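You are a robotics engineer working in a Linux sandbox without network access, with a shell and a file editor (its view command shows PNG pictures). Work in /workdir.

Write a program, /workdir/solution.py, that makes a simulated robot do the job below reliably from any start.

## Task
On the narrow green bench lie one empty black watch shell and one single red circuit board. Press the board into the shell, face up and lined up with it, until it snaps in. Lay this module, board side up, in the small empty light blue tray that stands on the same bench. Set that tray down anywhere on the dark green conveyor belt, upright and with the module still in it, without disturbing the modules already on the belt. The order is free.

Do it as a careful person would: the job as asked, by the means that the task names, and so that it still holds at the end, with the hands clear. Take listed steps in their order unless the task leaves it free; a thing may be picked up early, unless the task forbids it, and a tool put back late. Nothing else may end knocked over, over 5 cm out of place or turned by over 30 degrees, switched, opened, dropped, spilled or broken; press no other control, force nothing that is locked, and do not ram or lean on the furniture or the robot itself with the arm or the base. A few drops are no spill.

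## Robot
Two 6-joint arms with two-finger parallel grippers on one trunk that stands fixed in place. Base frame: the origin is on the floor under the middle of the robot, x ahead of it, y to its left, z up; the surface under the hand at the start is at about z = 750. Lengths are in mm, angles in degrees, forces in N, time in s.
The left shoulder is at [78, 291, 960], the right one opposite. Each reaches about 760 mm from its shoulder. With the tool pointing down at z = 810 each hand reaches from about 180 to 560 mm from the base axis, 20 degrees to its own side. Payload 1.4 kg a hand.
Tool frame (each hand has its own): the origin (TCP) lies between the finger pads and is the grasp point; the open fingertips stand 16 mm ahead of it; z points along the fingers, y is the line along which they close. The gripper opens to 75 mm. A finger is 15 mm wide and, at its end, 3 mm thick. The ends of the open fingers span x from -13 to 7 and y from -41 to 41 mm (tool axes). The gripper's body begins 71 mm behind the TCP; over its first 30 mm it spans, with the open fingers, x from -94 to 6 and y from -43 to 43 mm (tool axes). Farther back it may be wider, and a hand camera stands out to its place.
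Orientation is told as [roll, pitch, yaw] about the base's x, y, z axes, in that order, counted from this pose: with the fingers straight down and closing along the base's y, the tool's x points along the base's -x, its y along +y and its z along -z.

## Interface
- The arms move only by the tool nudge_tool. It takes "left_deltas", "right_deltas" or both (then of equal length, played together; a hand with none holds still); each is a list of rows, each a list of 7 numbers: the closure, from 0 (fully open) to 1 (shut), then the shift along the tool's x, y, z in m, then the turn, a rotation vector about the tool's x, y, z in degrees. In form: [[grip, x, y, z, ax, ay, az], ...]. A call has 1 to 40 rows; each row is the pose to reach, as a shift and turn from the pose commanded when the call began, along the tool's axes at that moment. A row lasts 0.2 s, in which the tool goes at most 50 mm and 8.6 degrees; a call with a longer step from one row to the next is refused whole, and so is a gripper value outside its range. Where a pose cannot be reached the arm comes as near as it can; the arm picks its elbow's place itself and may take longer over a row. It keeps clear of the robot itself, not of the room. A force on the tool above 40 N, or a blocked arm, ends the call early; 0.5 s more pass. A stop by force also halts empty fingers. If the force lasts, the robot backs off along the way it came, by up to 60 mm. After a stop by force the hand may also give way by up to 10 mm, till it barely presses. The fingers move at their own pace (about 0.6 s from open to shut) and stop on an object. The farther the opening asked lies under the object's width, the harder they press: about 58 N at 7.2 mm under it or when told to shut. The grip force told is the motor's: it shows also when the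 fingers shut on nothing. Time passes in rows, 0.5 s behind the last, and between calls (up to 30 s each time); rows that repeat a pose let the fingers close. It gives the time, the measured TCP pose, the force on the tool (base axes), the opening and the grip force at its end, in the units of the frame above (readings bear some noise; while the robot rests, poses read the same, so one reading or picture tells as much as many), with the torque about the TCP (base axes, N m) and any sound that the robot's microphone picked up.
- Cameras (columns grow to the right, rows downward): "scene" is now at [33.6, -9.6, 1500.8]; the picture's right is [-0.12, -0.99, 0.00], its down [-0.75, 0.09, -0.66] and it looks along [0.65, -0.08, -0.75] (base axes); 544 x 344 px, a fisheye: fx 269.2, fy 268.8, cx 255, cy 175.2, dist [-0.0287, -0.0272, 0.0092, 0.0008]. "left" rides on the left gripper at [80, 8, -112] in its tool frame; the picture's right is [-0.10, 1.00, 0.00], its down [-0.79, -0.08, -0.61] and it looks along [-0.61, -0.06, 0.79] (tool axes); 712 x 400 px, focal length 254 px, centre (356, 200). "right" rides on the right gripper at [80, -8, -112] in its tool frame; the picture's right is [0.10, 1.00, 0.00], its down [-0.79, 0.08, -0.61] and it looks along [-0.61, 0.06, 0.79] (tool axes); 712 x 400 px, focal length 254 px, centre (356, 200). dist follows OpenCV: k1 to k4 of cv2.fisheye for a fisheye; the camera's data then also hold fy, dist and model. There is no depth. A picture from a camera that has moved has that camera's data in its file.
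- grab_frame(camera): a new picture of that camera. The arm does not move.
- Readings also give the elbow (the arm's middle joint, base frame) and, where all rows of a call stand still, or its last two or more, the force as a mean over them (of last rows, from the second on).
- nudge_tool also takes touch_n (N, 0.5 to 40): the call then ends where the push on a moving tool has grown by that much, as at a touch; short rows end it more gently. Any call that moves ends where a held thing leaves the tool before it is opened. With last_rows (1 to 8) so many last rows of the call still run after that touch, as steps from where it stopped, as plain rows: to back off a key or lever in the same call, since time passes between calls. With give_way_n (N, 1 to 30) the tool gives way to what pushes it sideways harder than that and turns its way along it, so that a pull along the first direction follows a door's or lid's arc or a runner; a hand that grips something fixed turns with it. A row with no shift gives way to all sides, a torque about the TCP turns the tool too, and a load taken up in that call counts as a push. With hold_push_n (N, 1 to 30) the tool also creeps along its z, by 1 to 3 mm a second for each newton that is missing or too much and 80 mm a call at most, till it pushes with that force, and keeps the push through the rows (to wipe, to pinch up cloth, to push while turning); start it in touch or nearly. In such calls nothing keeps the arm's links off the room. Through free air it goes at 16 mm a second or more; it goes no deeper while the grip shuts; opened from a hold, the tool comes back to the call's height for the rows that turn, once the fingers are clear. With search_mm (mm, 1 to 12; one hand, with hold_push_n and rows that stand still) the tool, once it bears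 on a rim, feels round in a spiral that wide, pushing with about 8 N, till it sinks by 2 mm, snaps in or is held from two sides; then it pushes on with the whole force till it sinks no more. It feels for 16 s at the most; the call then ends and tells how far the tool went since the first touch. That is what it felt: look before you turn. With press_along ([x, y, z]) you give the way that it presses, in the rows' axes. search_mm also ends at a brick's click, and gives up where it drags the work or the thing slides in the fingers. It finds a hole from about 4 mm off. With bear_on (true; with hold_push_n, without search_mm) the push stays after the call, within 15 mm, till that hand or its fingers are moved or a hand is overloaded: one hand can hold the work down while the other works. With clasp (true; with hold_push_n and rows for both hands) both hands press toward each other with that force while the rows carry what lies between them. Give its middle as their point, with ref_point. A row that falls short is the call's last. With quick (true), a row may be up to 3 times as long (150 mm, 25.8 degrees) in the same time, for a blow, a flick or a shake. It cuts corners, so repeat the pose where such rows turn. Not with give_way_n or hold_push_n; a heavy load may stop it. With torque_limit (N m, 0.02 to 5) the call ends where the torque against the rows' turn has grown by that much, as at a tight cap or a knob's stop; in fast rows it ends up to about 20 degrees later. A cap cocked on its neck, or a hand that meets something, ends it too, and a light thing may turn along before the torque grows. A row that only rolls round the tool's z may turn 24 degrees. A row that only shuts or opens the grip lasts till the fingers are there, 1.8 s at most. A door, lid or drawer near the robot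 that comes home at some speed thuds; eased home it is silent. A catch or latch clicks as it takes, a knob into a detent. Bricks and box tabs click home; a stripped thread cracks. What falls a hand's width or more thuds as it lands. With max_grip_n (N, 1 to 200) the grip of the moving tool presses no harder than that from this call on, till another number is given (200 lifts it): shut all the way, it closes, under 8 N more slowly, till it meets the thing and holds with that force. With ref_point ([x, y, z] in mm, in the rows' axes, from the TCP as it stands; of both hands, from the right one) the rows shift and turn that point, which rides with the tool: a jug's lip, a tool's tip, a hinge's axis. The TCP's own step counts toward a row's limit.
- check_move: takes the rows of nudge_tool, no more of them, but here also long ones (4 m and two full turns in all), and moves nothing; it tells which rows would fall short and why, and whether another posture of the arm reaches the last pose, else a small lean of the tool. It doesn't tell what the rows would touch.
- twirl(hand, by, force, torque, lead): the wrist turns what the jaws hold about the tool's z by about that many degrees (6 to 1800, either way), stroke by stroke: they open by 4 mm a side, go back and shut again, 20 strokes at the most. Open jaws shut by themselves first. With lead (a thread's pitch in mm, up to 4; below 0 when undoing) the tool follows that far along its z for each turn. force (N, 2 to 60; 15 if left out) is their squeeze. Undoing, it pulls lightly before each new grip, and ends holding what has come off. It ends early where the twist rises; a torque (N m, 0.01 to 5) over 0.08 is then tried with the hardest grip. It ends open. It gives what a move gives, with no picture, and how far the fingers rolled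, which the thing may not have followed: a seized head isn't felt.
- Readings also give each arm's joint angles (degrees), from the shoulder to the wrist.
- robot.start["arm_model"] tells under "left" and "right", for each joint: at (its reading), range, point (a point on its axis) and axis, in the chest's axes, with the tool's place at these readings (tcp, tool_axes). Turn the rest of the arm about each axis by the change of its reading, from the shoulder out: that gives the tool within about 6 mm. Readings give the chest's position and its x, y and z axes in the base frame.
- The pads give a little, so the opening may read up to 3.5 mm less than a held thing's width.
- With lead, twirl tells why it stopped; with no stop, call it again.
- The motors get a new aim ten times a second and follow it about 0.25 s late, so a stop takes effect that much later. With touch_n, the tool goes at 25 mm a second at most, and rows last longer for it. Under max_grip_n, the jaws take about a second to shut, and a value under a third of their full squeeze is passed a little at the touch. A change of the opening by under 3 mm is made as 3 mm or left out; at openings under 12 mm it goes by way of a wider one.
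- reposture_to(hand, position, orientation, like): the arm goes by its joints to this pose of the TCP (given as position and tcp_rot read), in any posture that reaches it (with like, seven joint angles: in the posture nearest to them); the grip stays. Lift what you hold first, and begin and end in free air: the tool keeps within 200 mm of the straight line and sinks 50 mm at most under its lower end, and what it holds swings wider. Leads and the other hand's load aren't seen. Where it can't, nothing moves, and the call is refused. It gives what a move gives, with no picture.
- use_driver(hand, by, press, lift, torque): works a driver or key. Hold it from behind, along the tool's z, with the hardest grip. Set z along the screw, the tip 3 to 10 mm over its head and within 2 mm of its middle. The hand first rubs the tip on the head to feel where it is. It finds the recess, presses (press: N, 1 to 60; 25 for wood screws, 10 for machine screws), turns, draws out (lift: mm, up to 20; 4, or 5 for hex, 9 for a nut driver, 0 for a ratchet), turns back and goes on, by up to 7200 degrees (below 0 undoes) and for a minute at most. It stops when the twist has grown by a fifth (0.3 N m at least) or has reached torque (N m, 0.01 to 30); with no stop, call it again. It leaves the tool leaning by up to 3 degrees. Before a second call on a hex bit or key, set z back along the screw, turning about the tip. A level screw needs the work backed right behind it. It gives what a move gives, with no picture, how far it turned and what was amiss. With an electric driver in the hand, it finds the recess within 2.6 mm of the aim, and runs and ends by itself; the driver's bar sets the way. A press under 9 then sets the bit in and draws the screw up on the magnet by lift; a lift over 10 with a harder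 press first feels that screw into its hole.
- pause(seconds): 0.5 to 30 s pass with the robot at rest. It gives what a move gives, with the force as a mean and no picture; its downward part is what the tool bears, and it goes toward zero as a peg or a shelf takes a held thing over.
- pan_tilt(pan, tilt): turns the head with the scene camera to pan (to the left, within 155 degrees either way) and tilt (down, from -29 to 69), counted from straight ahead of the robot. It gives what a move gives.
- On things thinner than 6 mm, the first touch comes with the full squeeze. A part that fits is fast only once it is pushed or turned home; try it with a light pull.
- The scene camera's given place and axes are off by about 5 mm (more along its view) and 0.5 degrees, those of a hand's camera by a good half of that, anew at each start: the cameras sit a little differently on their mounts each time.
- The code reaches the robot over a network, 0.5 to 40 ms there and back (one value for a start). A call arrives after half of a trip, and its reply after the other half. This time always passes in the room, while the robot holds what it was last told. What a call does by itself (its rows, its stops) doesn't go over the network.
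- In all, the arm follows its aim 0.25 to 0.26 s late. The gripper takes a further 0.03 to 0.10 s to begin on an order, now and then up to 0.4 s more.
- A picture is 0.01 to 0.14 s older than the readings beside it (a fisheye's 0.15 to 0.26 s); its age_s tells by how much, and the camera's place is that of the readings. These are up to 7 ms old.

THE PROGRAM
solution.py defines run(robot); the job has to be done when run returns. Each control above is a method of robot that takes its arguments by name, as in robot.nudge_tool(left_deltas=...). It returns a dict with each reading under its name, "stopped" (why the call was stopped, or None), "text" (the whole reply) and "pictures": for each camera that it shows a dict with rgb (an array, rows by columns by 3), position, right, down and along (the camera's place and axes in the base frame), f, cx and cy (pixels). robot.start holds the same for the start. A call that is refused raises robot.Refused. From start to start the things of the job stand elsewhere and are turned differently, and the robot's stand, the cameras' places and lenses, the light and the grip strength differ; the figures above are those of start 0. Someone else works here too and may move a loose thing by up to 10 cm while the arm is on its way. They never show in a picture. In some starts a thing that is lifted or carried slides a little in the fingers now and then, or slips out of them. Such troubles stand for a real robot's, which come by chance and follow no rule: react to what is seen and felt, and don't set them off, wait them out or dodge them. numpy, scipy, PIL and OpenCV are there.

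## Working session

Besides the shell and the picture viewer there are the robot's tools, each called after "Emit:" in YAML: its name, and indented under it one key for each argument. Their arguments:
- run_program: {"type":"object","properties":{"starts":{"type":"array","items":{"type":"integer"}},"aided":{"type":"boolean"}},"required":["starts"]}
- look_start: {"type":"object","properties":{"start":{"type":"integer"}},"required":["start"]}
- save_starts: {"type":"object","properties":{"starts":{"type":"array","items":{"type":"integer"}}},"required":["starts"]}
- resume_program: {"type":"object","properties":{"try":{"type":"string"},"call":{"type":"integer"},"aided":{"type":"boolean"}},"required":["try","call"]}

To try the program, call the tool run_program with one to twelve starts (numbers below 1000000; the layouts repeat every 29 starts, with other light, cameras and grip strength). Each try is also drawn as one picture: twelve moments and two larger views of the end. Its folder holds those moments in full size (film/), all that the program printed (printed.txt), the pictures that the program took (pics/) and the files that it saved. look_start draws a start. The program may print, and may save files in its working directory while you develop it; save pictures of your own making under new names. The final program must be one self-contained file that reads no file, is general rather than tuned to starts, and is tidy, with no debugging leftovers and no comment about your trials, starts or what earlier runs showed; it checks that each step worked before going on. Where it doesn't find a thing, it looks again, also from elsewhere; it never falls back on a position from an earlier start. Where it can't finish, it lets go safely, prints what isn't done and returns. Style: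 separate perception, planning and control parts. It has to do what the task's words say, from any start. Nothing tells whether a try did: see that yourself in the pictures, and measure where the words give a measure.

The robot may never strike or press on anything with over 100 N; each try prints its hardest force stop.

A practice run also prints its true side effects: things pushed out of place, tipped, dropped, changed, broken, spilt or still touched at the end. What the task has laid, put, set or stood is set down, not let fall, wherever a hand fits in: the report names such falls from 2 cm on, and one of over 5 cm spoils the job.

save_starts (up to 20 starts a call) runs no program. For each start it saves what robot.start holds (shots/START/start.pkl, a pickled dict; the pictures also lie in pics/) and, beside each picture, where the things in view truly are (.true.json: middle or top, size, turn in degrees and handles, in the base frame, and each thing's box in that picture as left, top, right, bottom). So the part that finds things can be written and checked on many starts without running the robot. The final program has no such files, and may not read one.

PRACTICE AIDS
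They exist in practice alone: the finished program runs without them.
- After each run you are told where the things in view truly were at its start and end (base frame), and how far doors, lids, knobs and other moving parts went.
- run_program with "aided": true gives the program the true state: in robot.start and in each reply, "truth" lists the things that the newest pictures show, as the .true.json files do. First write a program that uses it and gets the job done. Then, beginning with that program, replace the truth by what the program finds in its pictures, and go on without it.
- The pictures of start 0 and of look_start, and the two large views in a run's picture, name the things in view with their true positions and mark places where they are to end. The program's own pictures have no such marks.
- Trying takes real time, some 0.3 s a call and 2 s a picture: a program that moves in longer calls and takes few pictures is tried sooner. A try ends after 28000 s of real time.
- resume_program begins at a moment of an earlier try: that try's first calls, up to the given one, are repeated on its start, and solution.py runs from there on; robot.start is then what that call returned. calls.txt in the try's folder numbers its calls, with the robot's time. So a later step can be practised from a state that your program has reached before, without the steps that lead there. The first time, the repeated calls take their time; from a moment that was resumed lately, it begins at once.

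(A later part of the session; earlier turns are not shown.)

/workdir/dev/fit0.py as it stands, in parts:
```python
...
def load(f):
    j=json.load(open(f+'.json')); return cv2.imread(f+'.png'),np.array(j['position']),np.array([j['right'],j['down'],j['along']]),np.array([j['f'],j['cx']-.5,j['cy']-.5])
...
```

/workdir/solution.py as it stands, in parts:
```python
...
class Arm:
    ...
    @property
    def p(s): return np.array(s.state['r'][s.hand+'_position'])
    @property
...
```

```bash
mkdir -p /workdir/src; cd /workdir; cat > src/a_common.py <<'E'
"""Press a circuit board into a watch shell, lay the module in the tray, set the tray on the belt.

Lengths are in mm, angles in degrees and poses are 4 x 4 matrices.
"""
from dataclasses import dataclass, field

import cv2
import numpy as np
from scipy.spatial.transform import Rotation
from scipy.special import ndtr

BENCH_Z = 750.0
TIP_Z = 16.0
FULL_GAP = 75.0
HANDS = ("right", "left")


class Trouble(Exception):
    """A step did not work out."""


# --------------------------------------------------------------------------------------
# Geometry
# --------------------------------------------------------------------------------------

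def shift(x=0.0, y=0.0, z=0.0):
    pose = np.eye(4)
    pose[:3, 3] = x, y, z
    return pose


def turn(x=0.0, y=0.0, z=0.0):
    """A turn about the fixed x, y and z axes, in that order."""
    pose = np.eye(4)
    pose[:3, :3] = Rotation.from_euler("xyz", [x, y, z], degrees=True).as_matrix()
    return pose


def from_twist(twist):
    """The pose for a shift and a rotation vector."""
    pose = shift(*twist[:3])
    pose[:3, :3] = Rotation.from_rotvec(twist[3:], degrees=True).as_matrix()
    return pose


def to_twist(pose):
    return np.r_[pose[:3, 3], Rotation.from_matrix(pose[:3, :3]).as_rotvec(degrees=True)]


def inv(pose):
    return np.linalg.inv(pose)


def apply(pose, points):
    return np.asarray(points, float) @ pose[:3, :3].T + pose[:3, 3]


def yaw_of(pose):
    return float(np.degrees(np.arctan2(pose[1, 0], pose[0, 0])))


def tilt_of(pose):
    return float(np.degrees(np.arccos(np.clip(pose[2, 2], -1, 1))))


def wrap(angle, period=360.0):
    return (angle + period / 2) % period - period / 2


def norm(vector):
    return float(np.linalg.norm(vector))


def rectangle(x, y, length, width):
    return np.array([[-1, -1], [1, -1], [1, 1], [-1, 1]]) * [length / 2, width / 2] + [x, y]


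def disc(x, y, radius, corners=10):
    angle = np.arange(corners) * 2 * np.pi / corners
    return np.c_[np.cos(angle), np.sin(angle)] * radius + [x, y]


def rounded(length, width, radius):
    arcs = []
    for quarter, side in enumerate([(1, 1), (-1, 1), (-1, -1), (1, -1)]):
        angle = (np.linspace(0, 1, 4) + quarter) * np.pi / 2
        middle = np.array(side) * [length / 2 - radius, width / 2 - radius]
        arcs.append(np.c_[np.cos(angle), np.sin(angle)] * radius + middle)
    return np.vstack(arcs)


def at(outline, *heights):
    """The points of a flat outline at one or more heights."""
    return np.vstack([np.c_[outline, np.full(len(outline), z)] for z in heights])


DOWN = turn(y=180)
E
cat > src/b_shapes.py <<'E'


# --------------------------------------------------------------------------------------
# Perception: the shapes of the things
# --------------------------------------------------------------------------------------
# A shape is a list of convex layers (material, points, role), painted first to last.
# Layers with the role "inside" show only through the layer with the role "window".

SHELL_SIZE = np.array([38.6, 32.8, 8.5])
PCB_SIZE = np.array([32.0, 26.0])
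PCB_SEAT_Z = 4.5
CELL = shift(32.0, 1.55, 1.07) @ turn(-1.8, 7.0, 8.25)
CELL_SIZE = np.array([19.2, 16.7, 3.75])
MOTOR = shift(-6.3, 22.7, 4.85) @ turn(x=23.5)


def shell_shape():
    """Origin under the middle; x points away from the orange patch."""
    top, opening = rounded(37.3, 31.3, 6.3), rounded(34.7, 28.8, 4.5)
    body = np.vstack([at(rounded(38.1, 31.6, 6.3), 0), at(rounded(38.9, 33.0, 6.3), 6.2), at(top, 8.5)])
    layers = [("wall", body, ""), ("rim", at(top, 8.5), ""), ("inner", at(opening, 8.5), "window"),
              ("floor", at(opening, 1.5), "inside"),
              ("display", at(rectangle(0, 0, 27.6, 21.55), 2.7), "inside"),
              ("patch", at(rectangle(-8.77, 0, 7.8, 12.15), 2.8), "inside")]
    layers += [(f"glue{j}", at(rectangle(0, 13.05 * j, 24.4, 1.8), 4.0), "inside") for j in (-1, 1)]
    layers += [(f"stud{i}{j}", at(disc(16.5 * i, 13.45 * j, 0.9), 8.83), "")
               for i in (-1, 1) for j in (-1, 1)]
    return layers


def board_shape(role=""):
    """Origin on the middle of the red face; x points to the battery cell."""
    outline = np.array([[-16, -13.05], [16, -13.05], [16, 13.05], [-10.95, 13.05], [-16, 8.0]])
    pads = rectangle(-2.04, -4.06, 15.5, 3.76)
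    parts = [("pcb", at(outline, -0.8, 0)), ("pink", at(rectangle(10.9, 6.8, 8.5, 3.85), 0)),
             ("print", at(rectangle(5.54, -1.68, 6.6, 2.2), 0))]
    for x, y in ((-13.24, -10.24), (12.26, 10.38), (-13.17, 10.12)):
        parts += [("ring", at(disc(x, y, 1.46), 0)), ("hole", at(disc(x, y, 0.6, 6), 0))]
    parts += [("chip", at(rectangle(-1.8, 1.58, 5.0, 5.0), 0, 0.5)),
              ("chip", at(rectangle(7.73, -6.73, 2.55, 2.55), 0, 0.6)),
              ("plug", at(rectangle(-12.64, -0.97, 2.74, 11.35), 0, 1.67)),
              ("plug", at(rectangle(-1.64, -9.89, 7.3, 2.6), 0, 1.53)),
              ("chip", at(pads, 0, 1.45)), ("pads", at(pads, 1.45)),
              ("can", at(rectangle(4.18, 7.23, 3.07, 3.07), 0, 1.0)),
              ("can", at(rectangle(11.18, 5.17, 3.6, 4.36), 0, 2.2)),
              ("blob", at(disc(12.83, -0.22, 2.67), 1.07))]
    cell = rectangle(0, 0, *CELL_SIZE[:2])
    return [(material, points, role) for material, points in parts] + [
        ("cell side", apply(CELL, at(cell, -CELL_SIZE[2], 0)), ""),
        ("cell", apply(CELL, at(cell, 0)), ""),
        ("tape", apply(CELL, at(rectangle(-6.98, 0, 5.24, CELL_SIZE[1]), 0)), ""),
        ("motor side", apply(MOTOR, at(disc(0, 0, 4.34, 12), -2.7, 0)), ""),
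        ("motor", apply(MOTOR, at(disc(0, 0, 3.94, 12), 0)), "")]


def finger_section(gap, side, levels):
    """Corners of a piece of finger; a level is (tool z, far x, thickness)."""
    return np.array([[x, side * (gap / 2 + y), z]
                     for z, far, thick in levels for x in (7.0, far) for y in (0.5, 0.5 + thick)])


FINGER_LEVELS = [(TIP_Z, -4.5, 2.15), (-10.0, -28.0, 6.75), (-60.0, -94.0, 24.0)]


def fingertip_shape(gap):
    return [(f"finger{side}", finger_section(gap, side, FINGER_LEVELS[:2]), "") for side in (-1, 1)]


SHELL, BOARD, SEATED_BOARD = shell_shape(), board_shape(), board_shape("inside")
E
cat > src/c_fit.py <<'E'


# --------------------------------------------------------------------------------------
# Perception: pictures, and fitting shapes to them
# --------------------------------------------------------------------------------------

@dataclass
class Photo:
    """A picture, the pose of its camera and the pixels that the robot does not hide."""
    rgb: np.ndarray
    pose: np.ndarray
    focal: np.ndarray
    centre: np.ndarray
    dist: np.ndarray = None
    free: np.ndarray = None

    def project(self, points):
        local = apply(inv(self.pose), points)
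        radius = np.hypot(local[..., 0], local[..., 1])[..., None] + 1e-9
        if self.dist is None:
            return local[..., :2] / np.maximum(local[..., 2:], 1.0) * self.focal + self.centre
        angle = np.arctan2(radius, local[..., 2:])
        angle = angle * (1 + sum(k * angle ** (2 * i + 2) for i, k in enumerate(self.dist)))
        return local[..., :2] / radius * angle * self.focal + self.centre


@dataclass
class Body:
    """A shape, its supposed pose and how far that may be off along and about its own axes."""
    shape: list
    pose: np.ndarray
    doubt: tuple = (20, 20, 20, 4, 4, 20)


@dataclass
class Match:
    """Fitted poses, the mean misfit of the pixels, and the colour and seen area of each material."""
    poses: list
    misfit: float
    colour: dict = field(default_factory=dict)
    area: dict = field(default_factory=dict)

    @property
    def pose(self):
        return self.poses[0]


def coverage(corners, size, blur):
    """How much of each pixel the blurred convex hull of the corners covers: (slices, shares)."""
    hull = corners[cv2.convexHull(corners.astype(np.float32), returnPoints=False)[:, 0]]
    low = np.maximum(np.floor(hull.min(0) - 3 * blur).astype(int), 0)
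    high = np.minimum(np.ceil(hull.max(0) + 3 * blur).astype(int) + 1, size[::-1])
    if (high <= low).any() or len(hull) < 3:
        return (slice(0, 0), slice(0, 0)), np.zeros((0, 0))
    edges = np.roll(hull, -1, 0) - hull
    inward = np.c_[-edges[:, 1], edges[:, 0]] / (np.linalg.norm(edges, axis=1)[:, None] + 1e-9)
    across = inward[:, :1] * (np.arange(low[0], high[0]) - hull[:, :1])
    along = inward[:, 1:] * (np.arange(low[1], high[1]) - hull[:, 1:])
    depth = (across[:, None, :] + along[:, :, None]).min(0)
    return (slice(low[1], high[1]), slice(low[0], high[0])), ndtr(depth / blur)


class ShapeFit:
    """Moves bodies until their painted image matches a photo.

    Each material takes the even colour that fits best, so the light does not matter.
    """
    LENS_BLUR = 0.73
    OUTLIER = 40.0
    PIXEL_NOISE = 40.0
    PROBES = np.array([0.03, 0.03, 0.03, 0.1, 0.1, 0.1])

    def __init__(self, photo, bodies):
        self.photo, self.bodies = photo, bodies
        self.materials = sorted({layer[0] for body in bodies for layer in body.shape})

    def run(self, softening=(3, 3, 2, 2, 1, 1, 0, 0, 0, 0)):
        poses = [body.pose for body in self.bodies]
        stiffness = 1 / np.concatenate([body.doubt for body in self.bodies]).astype(float) ** 2
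        for soft in softening:
            if not self._compare(poses, soft):
                return Match(poses, np.inf)
            slopes = self._slopes(poses) / (self.PIXEL_NOISE * (1 + soft))
            errors = self.errors / (self.PIXEL_NOISE * (1 + soft))
            strayed = np.concatenate([to_twist(inv(b.pose) @ p) for b, p in zip(self.bodies, poses)])
            step = np.linalg.solve(slopes.T @ slopes + np.diag(stiffness),
                                   slopes.T @ errors - stiffness * strayed)
            poses = [pose @ from_twist(part) for pose, part in zip(poses, step.reshape(-1, 6))]
        if not self._compare(poses, 0):
            return Match(poses, np.inf)
        seen = self.basis.sum(0)
        return Match(poses, self.misfit, dict(zip(self.materials, self.colours)),
                     dict(zip(self.materials, seen)))

    def _layers(self, body, pose):
        counts = np.cumsum([len(points) for _, points, _ in body.shape])[:-1]
        pixels = self.photo.project(apply(pose, np.vstack([points for _, points, _ in body.shape])))
        return [(material, role) + coverage(corners - self.corner, self.size, self.blur)
                for (material, _, role), corners in zip(body.shape, np.split(pixels, counts))]

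    def _paint(self, layers_of_bodies):
        """One image of shares for each material, then some for a smooth background."""
        layers = [layer for group in layers_of_bodies for layer in group]
        shares = np.zeros((len(self.materials),) + self.size)
        rest, window = np.ones(self.size), np.zeros(self.size)
        for _, role, box, share in layers:
            if role == "window":
                window[box] = share
        for material, role, box, share in reversed(layers):
            share = (np.minimum(share, window[box]) if role == "inside" else share) * rest[box]
            shares[self.materials.index(material)][box] += share
            rest[box] -= share
        return np.concatenate([shares, rest * self.ramps]).reshape(len(shares) + len(self.ramps), -1).T

    def _compare(self, poses, soft):
        """Paint the bodies, choose the colours and weigh the pixels. False if too little is seen."""
        points = np.vstack([apply(pose, layer[1]) for body, pose in zip(self.bodies, poses)
                            for layer in body.shape])
        pixels, margin = self.photo.project(points), 6 + 2 * soft
        low = np.maximum(np.floor(pixels.min(0) - margin), 0).astype(int)
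        high = np.minimum(np.ceil(pixels.max(0) + margin), self.photo.rgb.shape[1::-1]).astype(int)
        if (high - low < 8).any():
            return False
        box = slice(low[1], high[1]), slice(low[0], high[0])
        self.corner, self.size = low, (high[1] - low[1], high[0] - low[0])
        self.blur = np.hypot(self.LENS_BLUR, soft)
        y, x = np.mgrid[-1:1:self.size[0] * 1j, -1:1:self.size[1] * 1j]
        self.ramps = np.array([np.ones(self.size), x, y, x * y, x * x, y * y])
        self.layers = [self._layers(body, pose) for body, pose in zip(self.bodies, poses)]
        basis = self._paint(self.layers)
        covered = (basis[:, len(self.materials)] < 0.7).reshape(self.size).astype(np.uint8)
        used = cv2.dilate(covered, np.ones((7 + 2 * soft,) * 2)) > 0
        image, free = self.photo.rgb[box].astype(np.float32), self.photo.free[box].astype(np.float32)
        if soft:
            spread = cv2.GaussianBlur(free, (0, 0), soft)[..., None]
            image = cv2.GaussianBlur(image * free[..., None], (0, 0), soft) / (spread + 1e-6)
        self.used = (used & (free > 0)).ravel()
        if self.used.sum() < 60:
            return False
        self.basis, image = basis[self.used], image.reshape(-1, 3)[self.used]
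        weights = np.ones(len(image))
        for _ in range(3):
            weighted = self.basis.T * weights
            self.solver = np.linalg.solve(weighted @ self.basis + 1e-3 * np.eye(len(weighted)), weighted)
            self.colours = self.solver @ image
            errors = image - self.basis @ self.colours
            excess = (errors ** 2).sum(1) / self.OUTLIER ** 2
            weights = 1 / (1 + excess)
        self.roots = np.sqrt(weights)[:, None]
        self.errors, self.misfit = (errors * self.roots).ravel(), float(np.log1p(excess).mean())
        return True

    def _slopes(self, poses):
        columns = []
        for index, (body, pose) in enumerate(zip(self.bodies, poses)):
            for probe in np.diag(self.PROBES):
                layers = list(self.layers)
                layers[index] = self._layers(body, pose @ from_twist(probe))
                change = (self._paint(layers)[self.used] - self.basis) @ self.colours / probe.sum()
                columns.append(((change - self.basis @ (self.solver @ change)) * self.roots).ravel())
        return np.array(columns).T


def nominal_mount(hand):
    """The pose of a hand's camera in its tool frame, as designed."""
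    side = 1 if hand == "right" else -1
    axes = [[0.0975 * side, 0.9952, 0], [-0.7869, 0.0771 * side, -0.6122], [-0.6093, 0.0597 * side, 0.7907]]
    mount = shift(80, -7.85 * side, -112)
    mount[:3, :3] = Rotation.from_matrix(np.array(axes).T).as_matrix()
    return mount


def photo_from(picture, pose=None):
    if pose is None:
        pose = shift(*picture["position"])
        pose[:3, :3] = np.array([picture["right"], picture["down"], picture["along"]]).T
    focal = np.array([picture["f"], picture.get("fy", picture["f"])])
    centre = np.array([picture["cx"], picture["cy"]]) - 0.5
    rgb = np.asarray(picture["rgb"])
    return Photo(rgb, pose, focal, centre, picture.get("dist"), np.ones(rgb.shape[:2], bool))


def fill_hull(photo, points, margin=0):
    """The mask of the pixels that show the convex hull of the points."""
    mask = np.zeros(photo.free.shape, np.uint8)
    pixels = np.clip(photo.project(points), -3000, 3000)
    cv2.fillConvexPoly(mask, cv2.convexHull(np.round(pixels * 8).astype(np.int32)), 1, shift=3)
    return cv2.dilate(mask, np.ones((2 * margin + 1,) * 2)) > 0


def hand_photo(picture, tool, mount, gap):
    """A hand camera's picture, with the gripper masked out."""
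    photo = photo_from(picture, tool @ mount)
    for side in (-1, 1):
        for levels in (FINGER_LEVELS[:2], FINGER_LEVELS[1:]):
            photo.free &= ~fill_hull(photo, apply(tool, finger_section(gap, side, levels)), 1)
    photo.free &= ~fill_hull(photo, apply(tool, at(rectangle(-43, 0, 102, 124), -52, -100)), 2)
    return photo


def fit_mount(shots, mount):
    """Correct a camera's place by where it sees its own fingertips; shots are (picture, gap)."""
    rays = []
    for picture, gap in shots:
        for layer in fingertip_shape(gap):
            photo, tip = photo_from(picture, mount), layer[1][0]
            column, row = np.round(photo.project(tip)).astype(int)
            photo.free[:] = False
            photo.free[row - 14:row + 24, column - 20:column + 20] = True
            match = ShapeFit(photo, [Body([layer], np.eye(4), (3, 3, 0.01, 0.01, 0.01, 0.01))]).run()
            if match.misfit < 0.25:
                ray = apply(match.pose, tip) - mount[:3, 3]
                rays.append((tip, np.eye(3) - np.outer(ray, ray) / (ray @ ray)))
    if len(rays) < 2:
        return None
    leash = np.eye(3) * (0.1 / 2.5) ** 2
    place = np.linalg.solve(sum(across for _, across in rays) + leash,
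                            sum(across @ tip for tip, across in rays) + leash @ mount[:3, 3])
    return shift(*(place - mount[:3, 3])) @ mount
E
cat > src/f_arm.py <<'E'


class Chain:
    """The kinematics of one arm."""
    MOVING = [0, 1, 3, 4, 5, 6]

    def __init__(self, model, chest):
        self.home = np.array(model["at"])[self.MOVING]
        self.limits = np.array(model["range"])[self.MOVING]
        self.points = np.array(model["point"])[self.MOVING] + chest
        axes = np.array(model["axis"])[self.MOVING]
        self.axes = axes / np.linalg.norm(axes, axis=1)[:, None]
        self.crosses = np.array([np.cross(np.eye(3), axis) for axis in self.axes])
        self.tool = shift(*(np.array(model["tcp"]) + chest))
        self.tool[:3, :3] = Rotation.from_matrix(np.array(model["tool_axes"]).T).as_matrix()

    def forward(self, joints):
        """The tool's pose, and each joint's point and axis."""
        frame, points, axes = np.eye(4), np.empty((6, 3)), np.empty((6, 3))
        for i, angle in enumerate(np.radians(joints - self.home)):
            points[i], axes[i] = apply(frame, self.points[i]), frame[:3, :3] @ self.axes[i]
            cross, link = self.crosses[i], np.eye(4)
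            link[:3, :3] += np.sin(angle) * cross + (1 - np.cos(angle)) * cross @ cross
            link[:3, 3] = self.points[i] - link[:3, :3] @ self.points[i]
            frame = frame @ link
        return frame @ self.tool, points, axes

    def solve(self, pose, joints):
        """The joint angles for a pose, from a guess; None if it is not reached."""
        for _ in range(25):
            tool, points, axes = self.forward(joints)
            error = np.r_[pose[:3, 3] - tool[:3, 3],
                          200 * Rotation.from_matrix(pose[:3, :3] @ tool[:3, :3].T).as_rotvec()]
            if norm(error) < 0.02:
                return joints
            slopes = np.c_[np.cross(axes, tool[:3, 3] - points), 200 * axes].T
            step = np.degrees(np.linalg.solve(slopes.T @ slopes + 25 * np.eye(6), slopes.T @ error))
            joints = joints + step * min(1.0, 30 / np.abs(step).max())
            joints[2] = max(joints[2], 15.0)
        return None
E
cat > dev/xarm.py <<'E'
import pickle
np.set_printoptions(precision=2,suppress=True,linewidth=200)
BN='wet-glued red circuit board'; SN='wet-glued watch module'; TN='small light blue tray'
LOG=[]
def dump(): pickle.dump(LOG,open('log.pkl','wb'))
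def thing(r,name):
    for t in r['truth']:
        if t['name']==name and 'centre' in t: return t
class X:
    def __init__(s,robot,hand):
        s.robot,s.hand,s.r=robot,hand,robot.start; s.aim=s.pose; s.grip=0.; s.mount=nominal_mount(hand)
    @property
    def pose(s): return shift(*s.r[s.hand+'_position'])@turn(*s.r[s.hand+'_tcp_rot'])@DOWN
    @property
    def gap(s): return s.r[s.hand+'_finger_gap']
    def send(s,aim,step=35,hold=0,say='',**kw):
        d=to_twist(inv(s.aim)@aim); n=int(max(1,np.ceil(norm(d[:3])/step),np.ceil(norm(d[3:])/7.5)))
        rows=[[float(v) for v in [s.grip,*(d[:3]*k/n/1000),*(d[3:]*k/n)]] for k in range(1,n+1)]; rows+=[rows[-1]]*hold
        r=s.r=s.robot.nudge_tool(**{s.hand+'_deltas':rows},**kw); s.aim=aim; h=s.hand
        extra=[l for l in r['text'].split('\n') if not l.startswith(('t:','left_','right_','chest','head','stops so',h+' joints allow'))]
        if r['stopped'] or any('out of reach' in l for l in extra) or 'hold_push_n' in kw: s.aim=s.pose
        if say or extra: print(say,'pos',r[h+'_position'],r[h+'_tcp_rot'],'lag',to_twist(inv(aim)@s.pose),'F',r[h+'_force'],'gap',s.gap,r[h+'_grasp_force'],'t',r['t'],extra)
    def goto(s,T,tries=4,tol=.6):
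        s.send(T if norm(T[:3,3]-s.pose[:3,3])>15 else T@inv(s.pose)@s.aim)
        for k in range(tries):
            e=to_twist(inv(s.pose)@T)
            if norm(e[:3])<tol and norm(e[3:])<.7: break
            s.send(s.aim@from_twist(e*.8))
        print('   goto err',to_twist(inv(s.pose)@T),k)
    def setgap(s,g,**kw): s.grip=float(np.clip(1-g/75,0,1)); s.send(s.aim,hold=4,say=f'gap{g}',**kw)
    def shot(s,tag=''):
        r=s.robot.grab_frame(camera=s.hand); s.last=r
        LOG.append((tag,dict(r),{k:v for k,v in s.r.items() if k!='pictures'},s.mount)); return r['pictures'][s.hand]
    def photo(s,tag=''): return hand_photo(s.shot(tag),s.pose,s.mount,s.gap)
    def calib(s):
        shots=[(s.shot('cal'),s.gap)]
        for g in (50,28): s.setgap(g); shots.append((s.shot('cal'),s.gap))
        m=fit_mount(shots,s.mount); print('mount',m[:3,3]-s.mount[:3,3]); s.mount=m
def recentre(photo,pose,kind):
    r,g,b=[photo.rgb[...,i].astype(float) for i in range(3)]
    anchor=apply(pose,[0,0,0] if kind=='b' else [-8.8,0,2.8]); uv=photo.project(anchor)
    m=((r>1.5*g)&(r>70)&(r>b)&(b>0.6*g)) if kind=='b' else ((r>1.15*g)&(g>1.3*b)&(r>70))
    m=cv2.morphologyEx(m.astype('u1'),cv2.MORPH_CLOSE,np.ones((7,7) if kind=='b' else (1,1)))
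    n,lab,st,ce=cv2.connectedComponentsWithStats(m)
    c=[i for i in range(1,n) if np.hypot(*(ce[i]-uv))<40]
    i=max(c,key=lambda i:st[i,4]); ys,xs=np.nonzero(lab==i)
    M=cv2.moments(cv2.convexHull(np.c_[xs,ys])); m=np.array([M['m10'],M['m01']])/M['m00']
    d=photo.pose[:3,:3]@np.r_[(m-photo.centre)/photo.focal,1]; c=photo.pose[:3,3]
    return shift(*(c+d*(anchor[2]-c[2])/d[2]-anchor))@pose
def true_board(r):
    t=thing(r,BN); return shift(*t['centre'][:2],753.3)@turn(z=t['yaw'])@shift(-13.2,-7.3)@turn(0.5,-2.2)
def true_shell(r):
    t=thing(r,SN); return shift(*t['centre'][:2],750)@turn(z=t['yaw'])
def desc(T): return f'{T[:3,3]} tilt {tilt_of(T):.1f} yaw {yaw_of(T):.1f}'
def tr(r): return [(n[-12:],t['centre'],t['yaw'],t['tilt'],t['foot_top_z']) for n in (BN,SN) for t in [thing(r,n)] if t]
E
cat > dev/e1.py <<'E'
def run(robot):
    try: job(robot)
    finally: dump()
REST=turn(0.5,-2.2)
def job(robot):
    A=X(robot,'right'); L=X(robot,'left'); L.send(shift(250,330,955)@DOWN)
    B=true_board(robot.start)
    G=inv(REST)@shift(32-1.25*0,1.55,-3.3)@turn(z=8.25)@shift(1.25,0,TIP_Z)@DOWN
    def grasp(B,h): return B@inv(REST)@shift(z=h)@REST@G
    A.send(shift(340,-120,830)@DOWN); A.send(grasp(B,45)); A.calib()
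    ph=A.photo('b'); B=recentre(ph,true_board(A.last),'b')
    for h in (15,8,8):
        m=ShapeFit(ph,[Body(BOARD,B)]).run(); B=m.pose; print('board',desc(B),m.misfit,'tool err',to_twist(inv(G)@inv(B)@A.pose),tr(A.last))
        A.goto(grasp(B,h)); ph=A.photo('b')
    A.send(A.aim@shift(z=16),step=1.5,touch_n=4,say='touch')
    ph=A.photo('touch'); m=ShapeFit(ph,[Body(BOARD,B)]).run(); B=m.pose; print('board',desc(B),m.misfit,'tool err',to_twist(inv(G)@inv(B)@A.pose),tr(A.last))
    A.setgap(0,max_grip_n=20)
    ph=A.photo('grip'); m=ShapeFit(ph,[Body(BOARD,B)]).run(); B=m.pose; print('board',desc(B),m.misfit,'tool err',to_twist(inv(G)@inv(B)@A.pose),tr(A.last))
    H=inv(A.pose)@B
    A.send(shift(z=25)@A.aim,step=8,say='lift')
    ph=A.photo('lift'); m=ShapeFit(ph,[Body(BOARD,A.pose@H)]).run(); B=m.pose; print('board',desc(B),m.misfit,'tool err',to_twist(inv(G)@inv(B)@A.pose),tr(A.last))
    H=inv(A.pose)@B
    S=true_shell(A.last if thing(A.last,SN) else robot.start)
    A.send(S@shift(25,0,40)@inv(H))
    ph=A.photo('s'); S=recentre(ph,true_shell(A.last),'s')
    for h in (22,13,13):
        m=ShapeFit(ph,[Body(SHELL,S),Body(BOARD,A.pose@H,(2,2,2,3,3,3))]).run(); S,B=m.poses; H=inv(A.pose)@B
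        print('shell',desc(S),m.misfit,'rel',to_twist(inv(S)@B),'H',to_twist(inv(G)@inv(H)),tr(A.last))
        A.goto(S@shift(0,0,h)@inv(H)); ph=A.photo('s')
    m=ShapeFit(ph,[Body(SHELL,S,(2,2,2,1,1,2)),Body(BOARD,A.pose@H,(2,2,2,3,3,3))]).run(); S,B=m.poses; print('rel',to_twist(inv(S)@B))
    A.send(A.aim@shift(z=16),step=1.5,touch_n=4,say='touch')
    ph=A.photo('in'); m=ShapeFit(ph,[Body(SHELL,S,(2,2,2,1,1,2)),Body(SEATED_BOARD,A.pose@H,(2,2,2,3,3,3))]).run(); S,B=m.poses; print('rel',to_twist(inv(S)@B),tr(A.last))
    A.setgap(30)
    ph=A.photo('rel'); m=ShapeFit(ph,[Body(SHELL,S,(2,2,2,1,1,2)),Body(SEATED_BOARD,B,(2,2,2,3,3,3))]).run(); S,B=m.poses; print('rel',to_twist(inv(S)@B),tr(A.last))
    A.send(shift(z=25)@A.aim,step=8,say='lift'); A.setgap(0,max_grip_n=200)
    P=lambda h:S@shift(1.25,0,h+TIP_Z)@DOWN
    A.goto(P(20)); ph=A.photo('pre'); m=ShapeFit(ph,[Body(SHELL,S,(2,2,2,1,1,2)),Body(SEATED_BOARD,B,(2,2,2,3,3,3))]).run(); S,B=m.poses; print('rel',to_twist(inv(S)@B),tr(A.last))
    A.goto(P(13)); A.send(A.aim@shift(z=16),step=1.5,touch_n=4,say='touch'); print('tip',to_twist(inv(P(0))@A.pose))
    for f in (5,10,15,20,25):
        A.send(A.aim,hold=6,hold_push_n=f,say=f'push{f}'); A.shot('push'); print('tip',to_twist(inv(P(0))@A.pose),tr(A.last))
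    A.send(shift(z=25)@A.aim,step=8,say='lift'); A.setgap(75)
    ph=A.photo('post'); m=ShapeFit(ph,[Body(SHELL,S,(2,2,2,1,1,2)),Body(SEATED_BOARD,B,(2,2,2,3,3,3))]).run(); S,B=m.poses; print('rel',to_twist(inv(S)@B),tr(A.last))
E
cat src/a_common.py src/b_shapes.py src/c_fit.py src/f_arm.py dev/xarm.py dev/e1.py > solution.py
python3 - <<'E'
exec(open('/workdir/solution.py').read())
V,p=pickle.load(open('/workdir/dev/views_b.pkl','rb')) if False else (None,None)
st=pickle.load(open('/workdir/shots/11/start.pkl','rb'))
import time;t=time.time()
print(fit_mount([(st['pictures']['right'],75)],nominal_mount('right'))[:3,3]-nominal_mount('right')[:3,3],time.time()-t)
ph=hand_photo(st['pictures']['right'],np.eye(4),nominal_mount('right'),75); im=ph.rgb.copy(); im[~ph.free,0]=160; cv2.imwrite('/workdir/pics/crop.png',im[...,::-1])
R=turn(z=90)@turn(0.5,-2.2); print(to_twist(R@turn(z=-90)))
E
```

```text
[-2.04  0.01  0.66] 0.04574418067932129
[0.   0.   0.   2.2  0.5  0.01]
```

View /workdir/pics/crop.png

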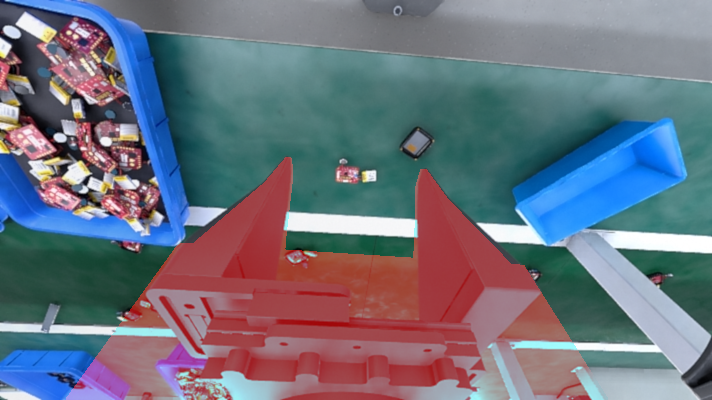

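```bash
cd /workdir; ls -la . src dev runs; wc -l src/* dev/*.py
```

```text
.:
total 76
drwxr-xr-x  8 agent agent  4096 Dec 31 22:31 .
drwxr-xr-x 22 root  root   4096 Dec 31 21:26 ..
drwxr-xr-x  2 agent agent  4096 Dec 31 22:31 dev
-rw-r--r--  1 agent agent   377 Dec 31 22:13 mont.py
drwxr-xr-x  2 agent agent  4096 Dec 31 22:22 pics
drwxr-xr-x  7 agent agent  4096 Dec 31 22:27 runs
drwxr-xr-x 34 agent agent  4096 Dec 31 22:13 shots
-rw-r--r--  1 agent agent 25457 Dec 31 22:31 solution.py
drwxr-xr-x  2 agent agent  4096 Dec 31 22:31 src
drwxr-xr-x  3 agent agent  4096 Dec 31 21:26 start0
-rw-r--r--  1 agent agent   646 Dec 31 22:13 tab.py
-rw-r--r--  1 agent agent   669 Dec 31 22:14 zoom.py

dev:
total 669572
drwxr-xr-x 2 agent agent      4096 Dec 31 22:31 .
drwxr-xr-x 8 agent agent      4096 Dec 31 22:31 ..
-rw-r--r-- 1 agent agent     19554 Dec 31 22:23 D.pkl
-rw-r--r-- 1 agent agent      1514 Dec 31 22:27 beam.py
-rw-r--r-- 1 agent agent       585 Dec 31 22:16 crop.py
-rw-r--r-- 1 agent agent      3135 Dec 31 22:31 e1.py
-rw-r--r-- 1 agent agent      1245 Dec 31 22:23 err1.py
-rw-r--r-- 1 agent agent      1707 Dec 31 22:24 err2.py
-rw-r--r-- 1 agent agent       979 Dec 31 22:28 fing.py
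-rw-r--r-- 1 agent agent      2424 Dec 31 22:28 fing2.py
-rw-r--r-- 1 agent agent      8231 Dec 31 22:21 fit0.py
-rw-r--r-- 1 agent agent      1657 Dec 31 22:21 fit1.py
-rw-r--r-- 1 agent agent       730 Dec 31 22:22 fit2.py
-rw-r--r-- 1 agent agent      1283 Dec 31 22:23 kin.py
-rw-r--r-- 1 agent agent      1974 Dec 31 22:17 lib0.py
-rw-r--r-- 1 agent agent      1335 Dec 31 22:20 rect.py
-rw-r--r-- 1 agent agent       781 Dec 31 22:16 sheet.py
-rw-r--r-- 1 agent agent 347150111 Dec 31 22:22 views.pkl
-rw-r--r-- 1 agent agent 183809052 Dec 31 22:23 views_b.pkl
-rw-r--r-- 1 agent agent 154568868 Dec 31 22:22 views_s.pkl
-rw-r--r-- 1 agent agent      3503 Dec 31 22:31 xarm.py

runs:
total 28
drwxr-xr-x 7 agent agent 4096 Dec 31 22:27 .
drwxr-xr-x 8 agent agent 4096 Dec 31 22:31 ..
drwxr-xr-x 3 agent agent 4096 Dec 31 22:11 002_start1
drwxr-xr-x 4 agent agent 4096 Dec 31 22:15 004_start0
drwxr-xr-x 4 agent agent 4096 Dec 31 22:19 005_start0
drwxr-xr-x 4 agent agent 4096 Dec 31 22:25 006_start12
drwxr-xr-x 4 agent agent 4096 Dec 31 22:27 007_start12

src:
total 32
drwxr-xr-x 2 agent agent  4096 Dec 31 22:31 .
drwxr-xr-x 8 agent agent  4096 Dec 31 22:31 ..
-rw-r--r-- 1 agent agent  2584 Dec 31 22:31 a_common.py
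-rw-r--r-- 1 agent agent  3592 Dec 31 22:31 b_shapes.py
-rw-r--r-- 1 agent agent 10625 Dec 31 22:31 c_fit.py
-rw-r--r-- 1 agent agent  2018 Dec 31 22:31 f_arm.py
   97 src/a_common.py
   69 src/b_shapes.py
  219 src/c_fit.py
   40 src/f_arm.py
   18 dev/beam.py
   11 dev/crop.py
   42 dev/e1.py
   22 dev/err1.py
   29 dev/err2.py
   16 dev/fing.py
   41 dev/fing2.py
  122 dev/fit0.py
   28 dev/fit1.py
   18 dev/fit2.py
   25 dev/kin.py
   37 dev/lib0.py
   20 dev/rect.py
   13 dev/sheet.py
   55 dev/xarm.py
  922 total
```

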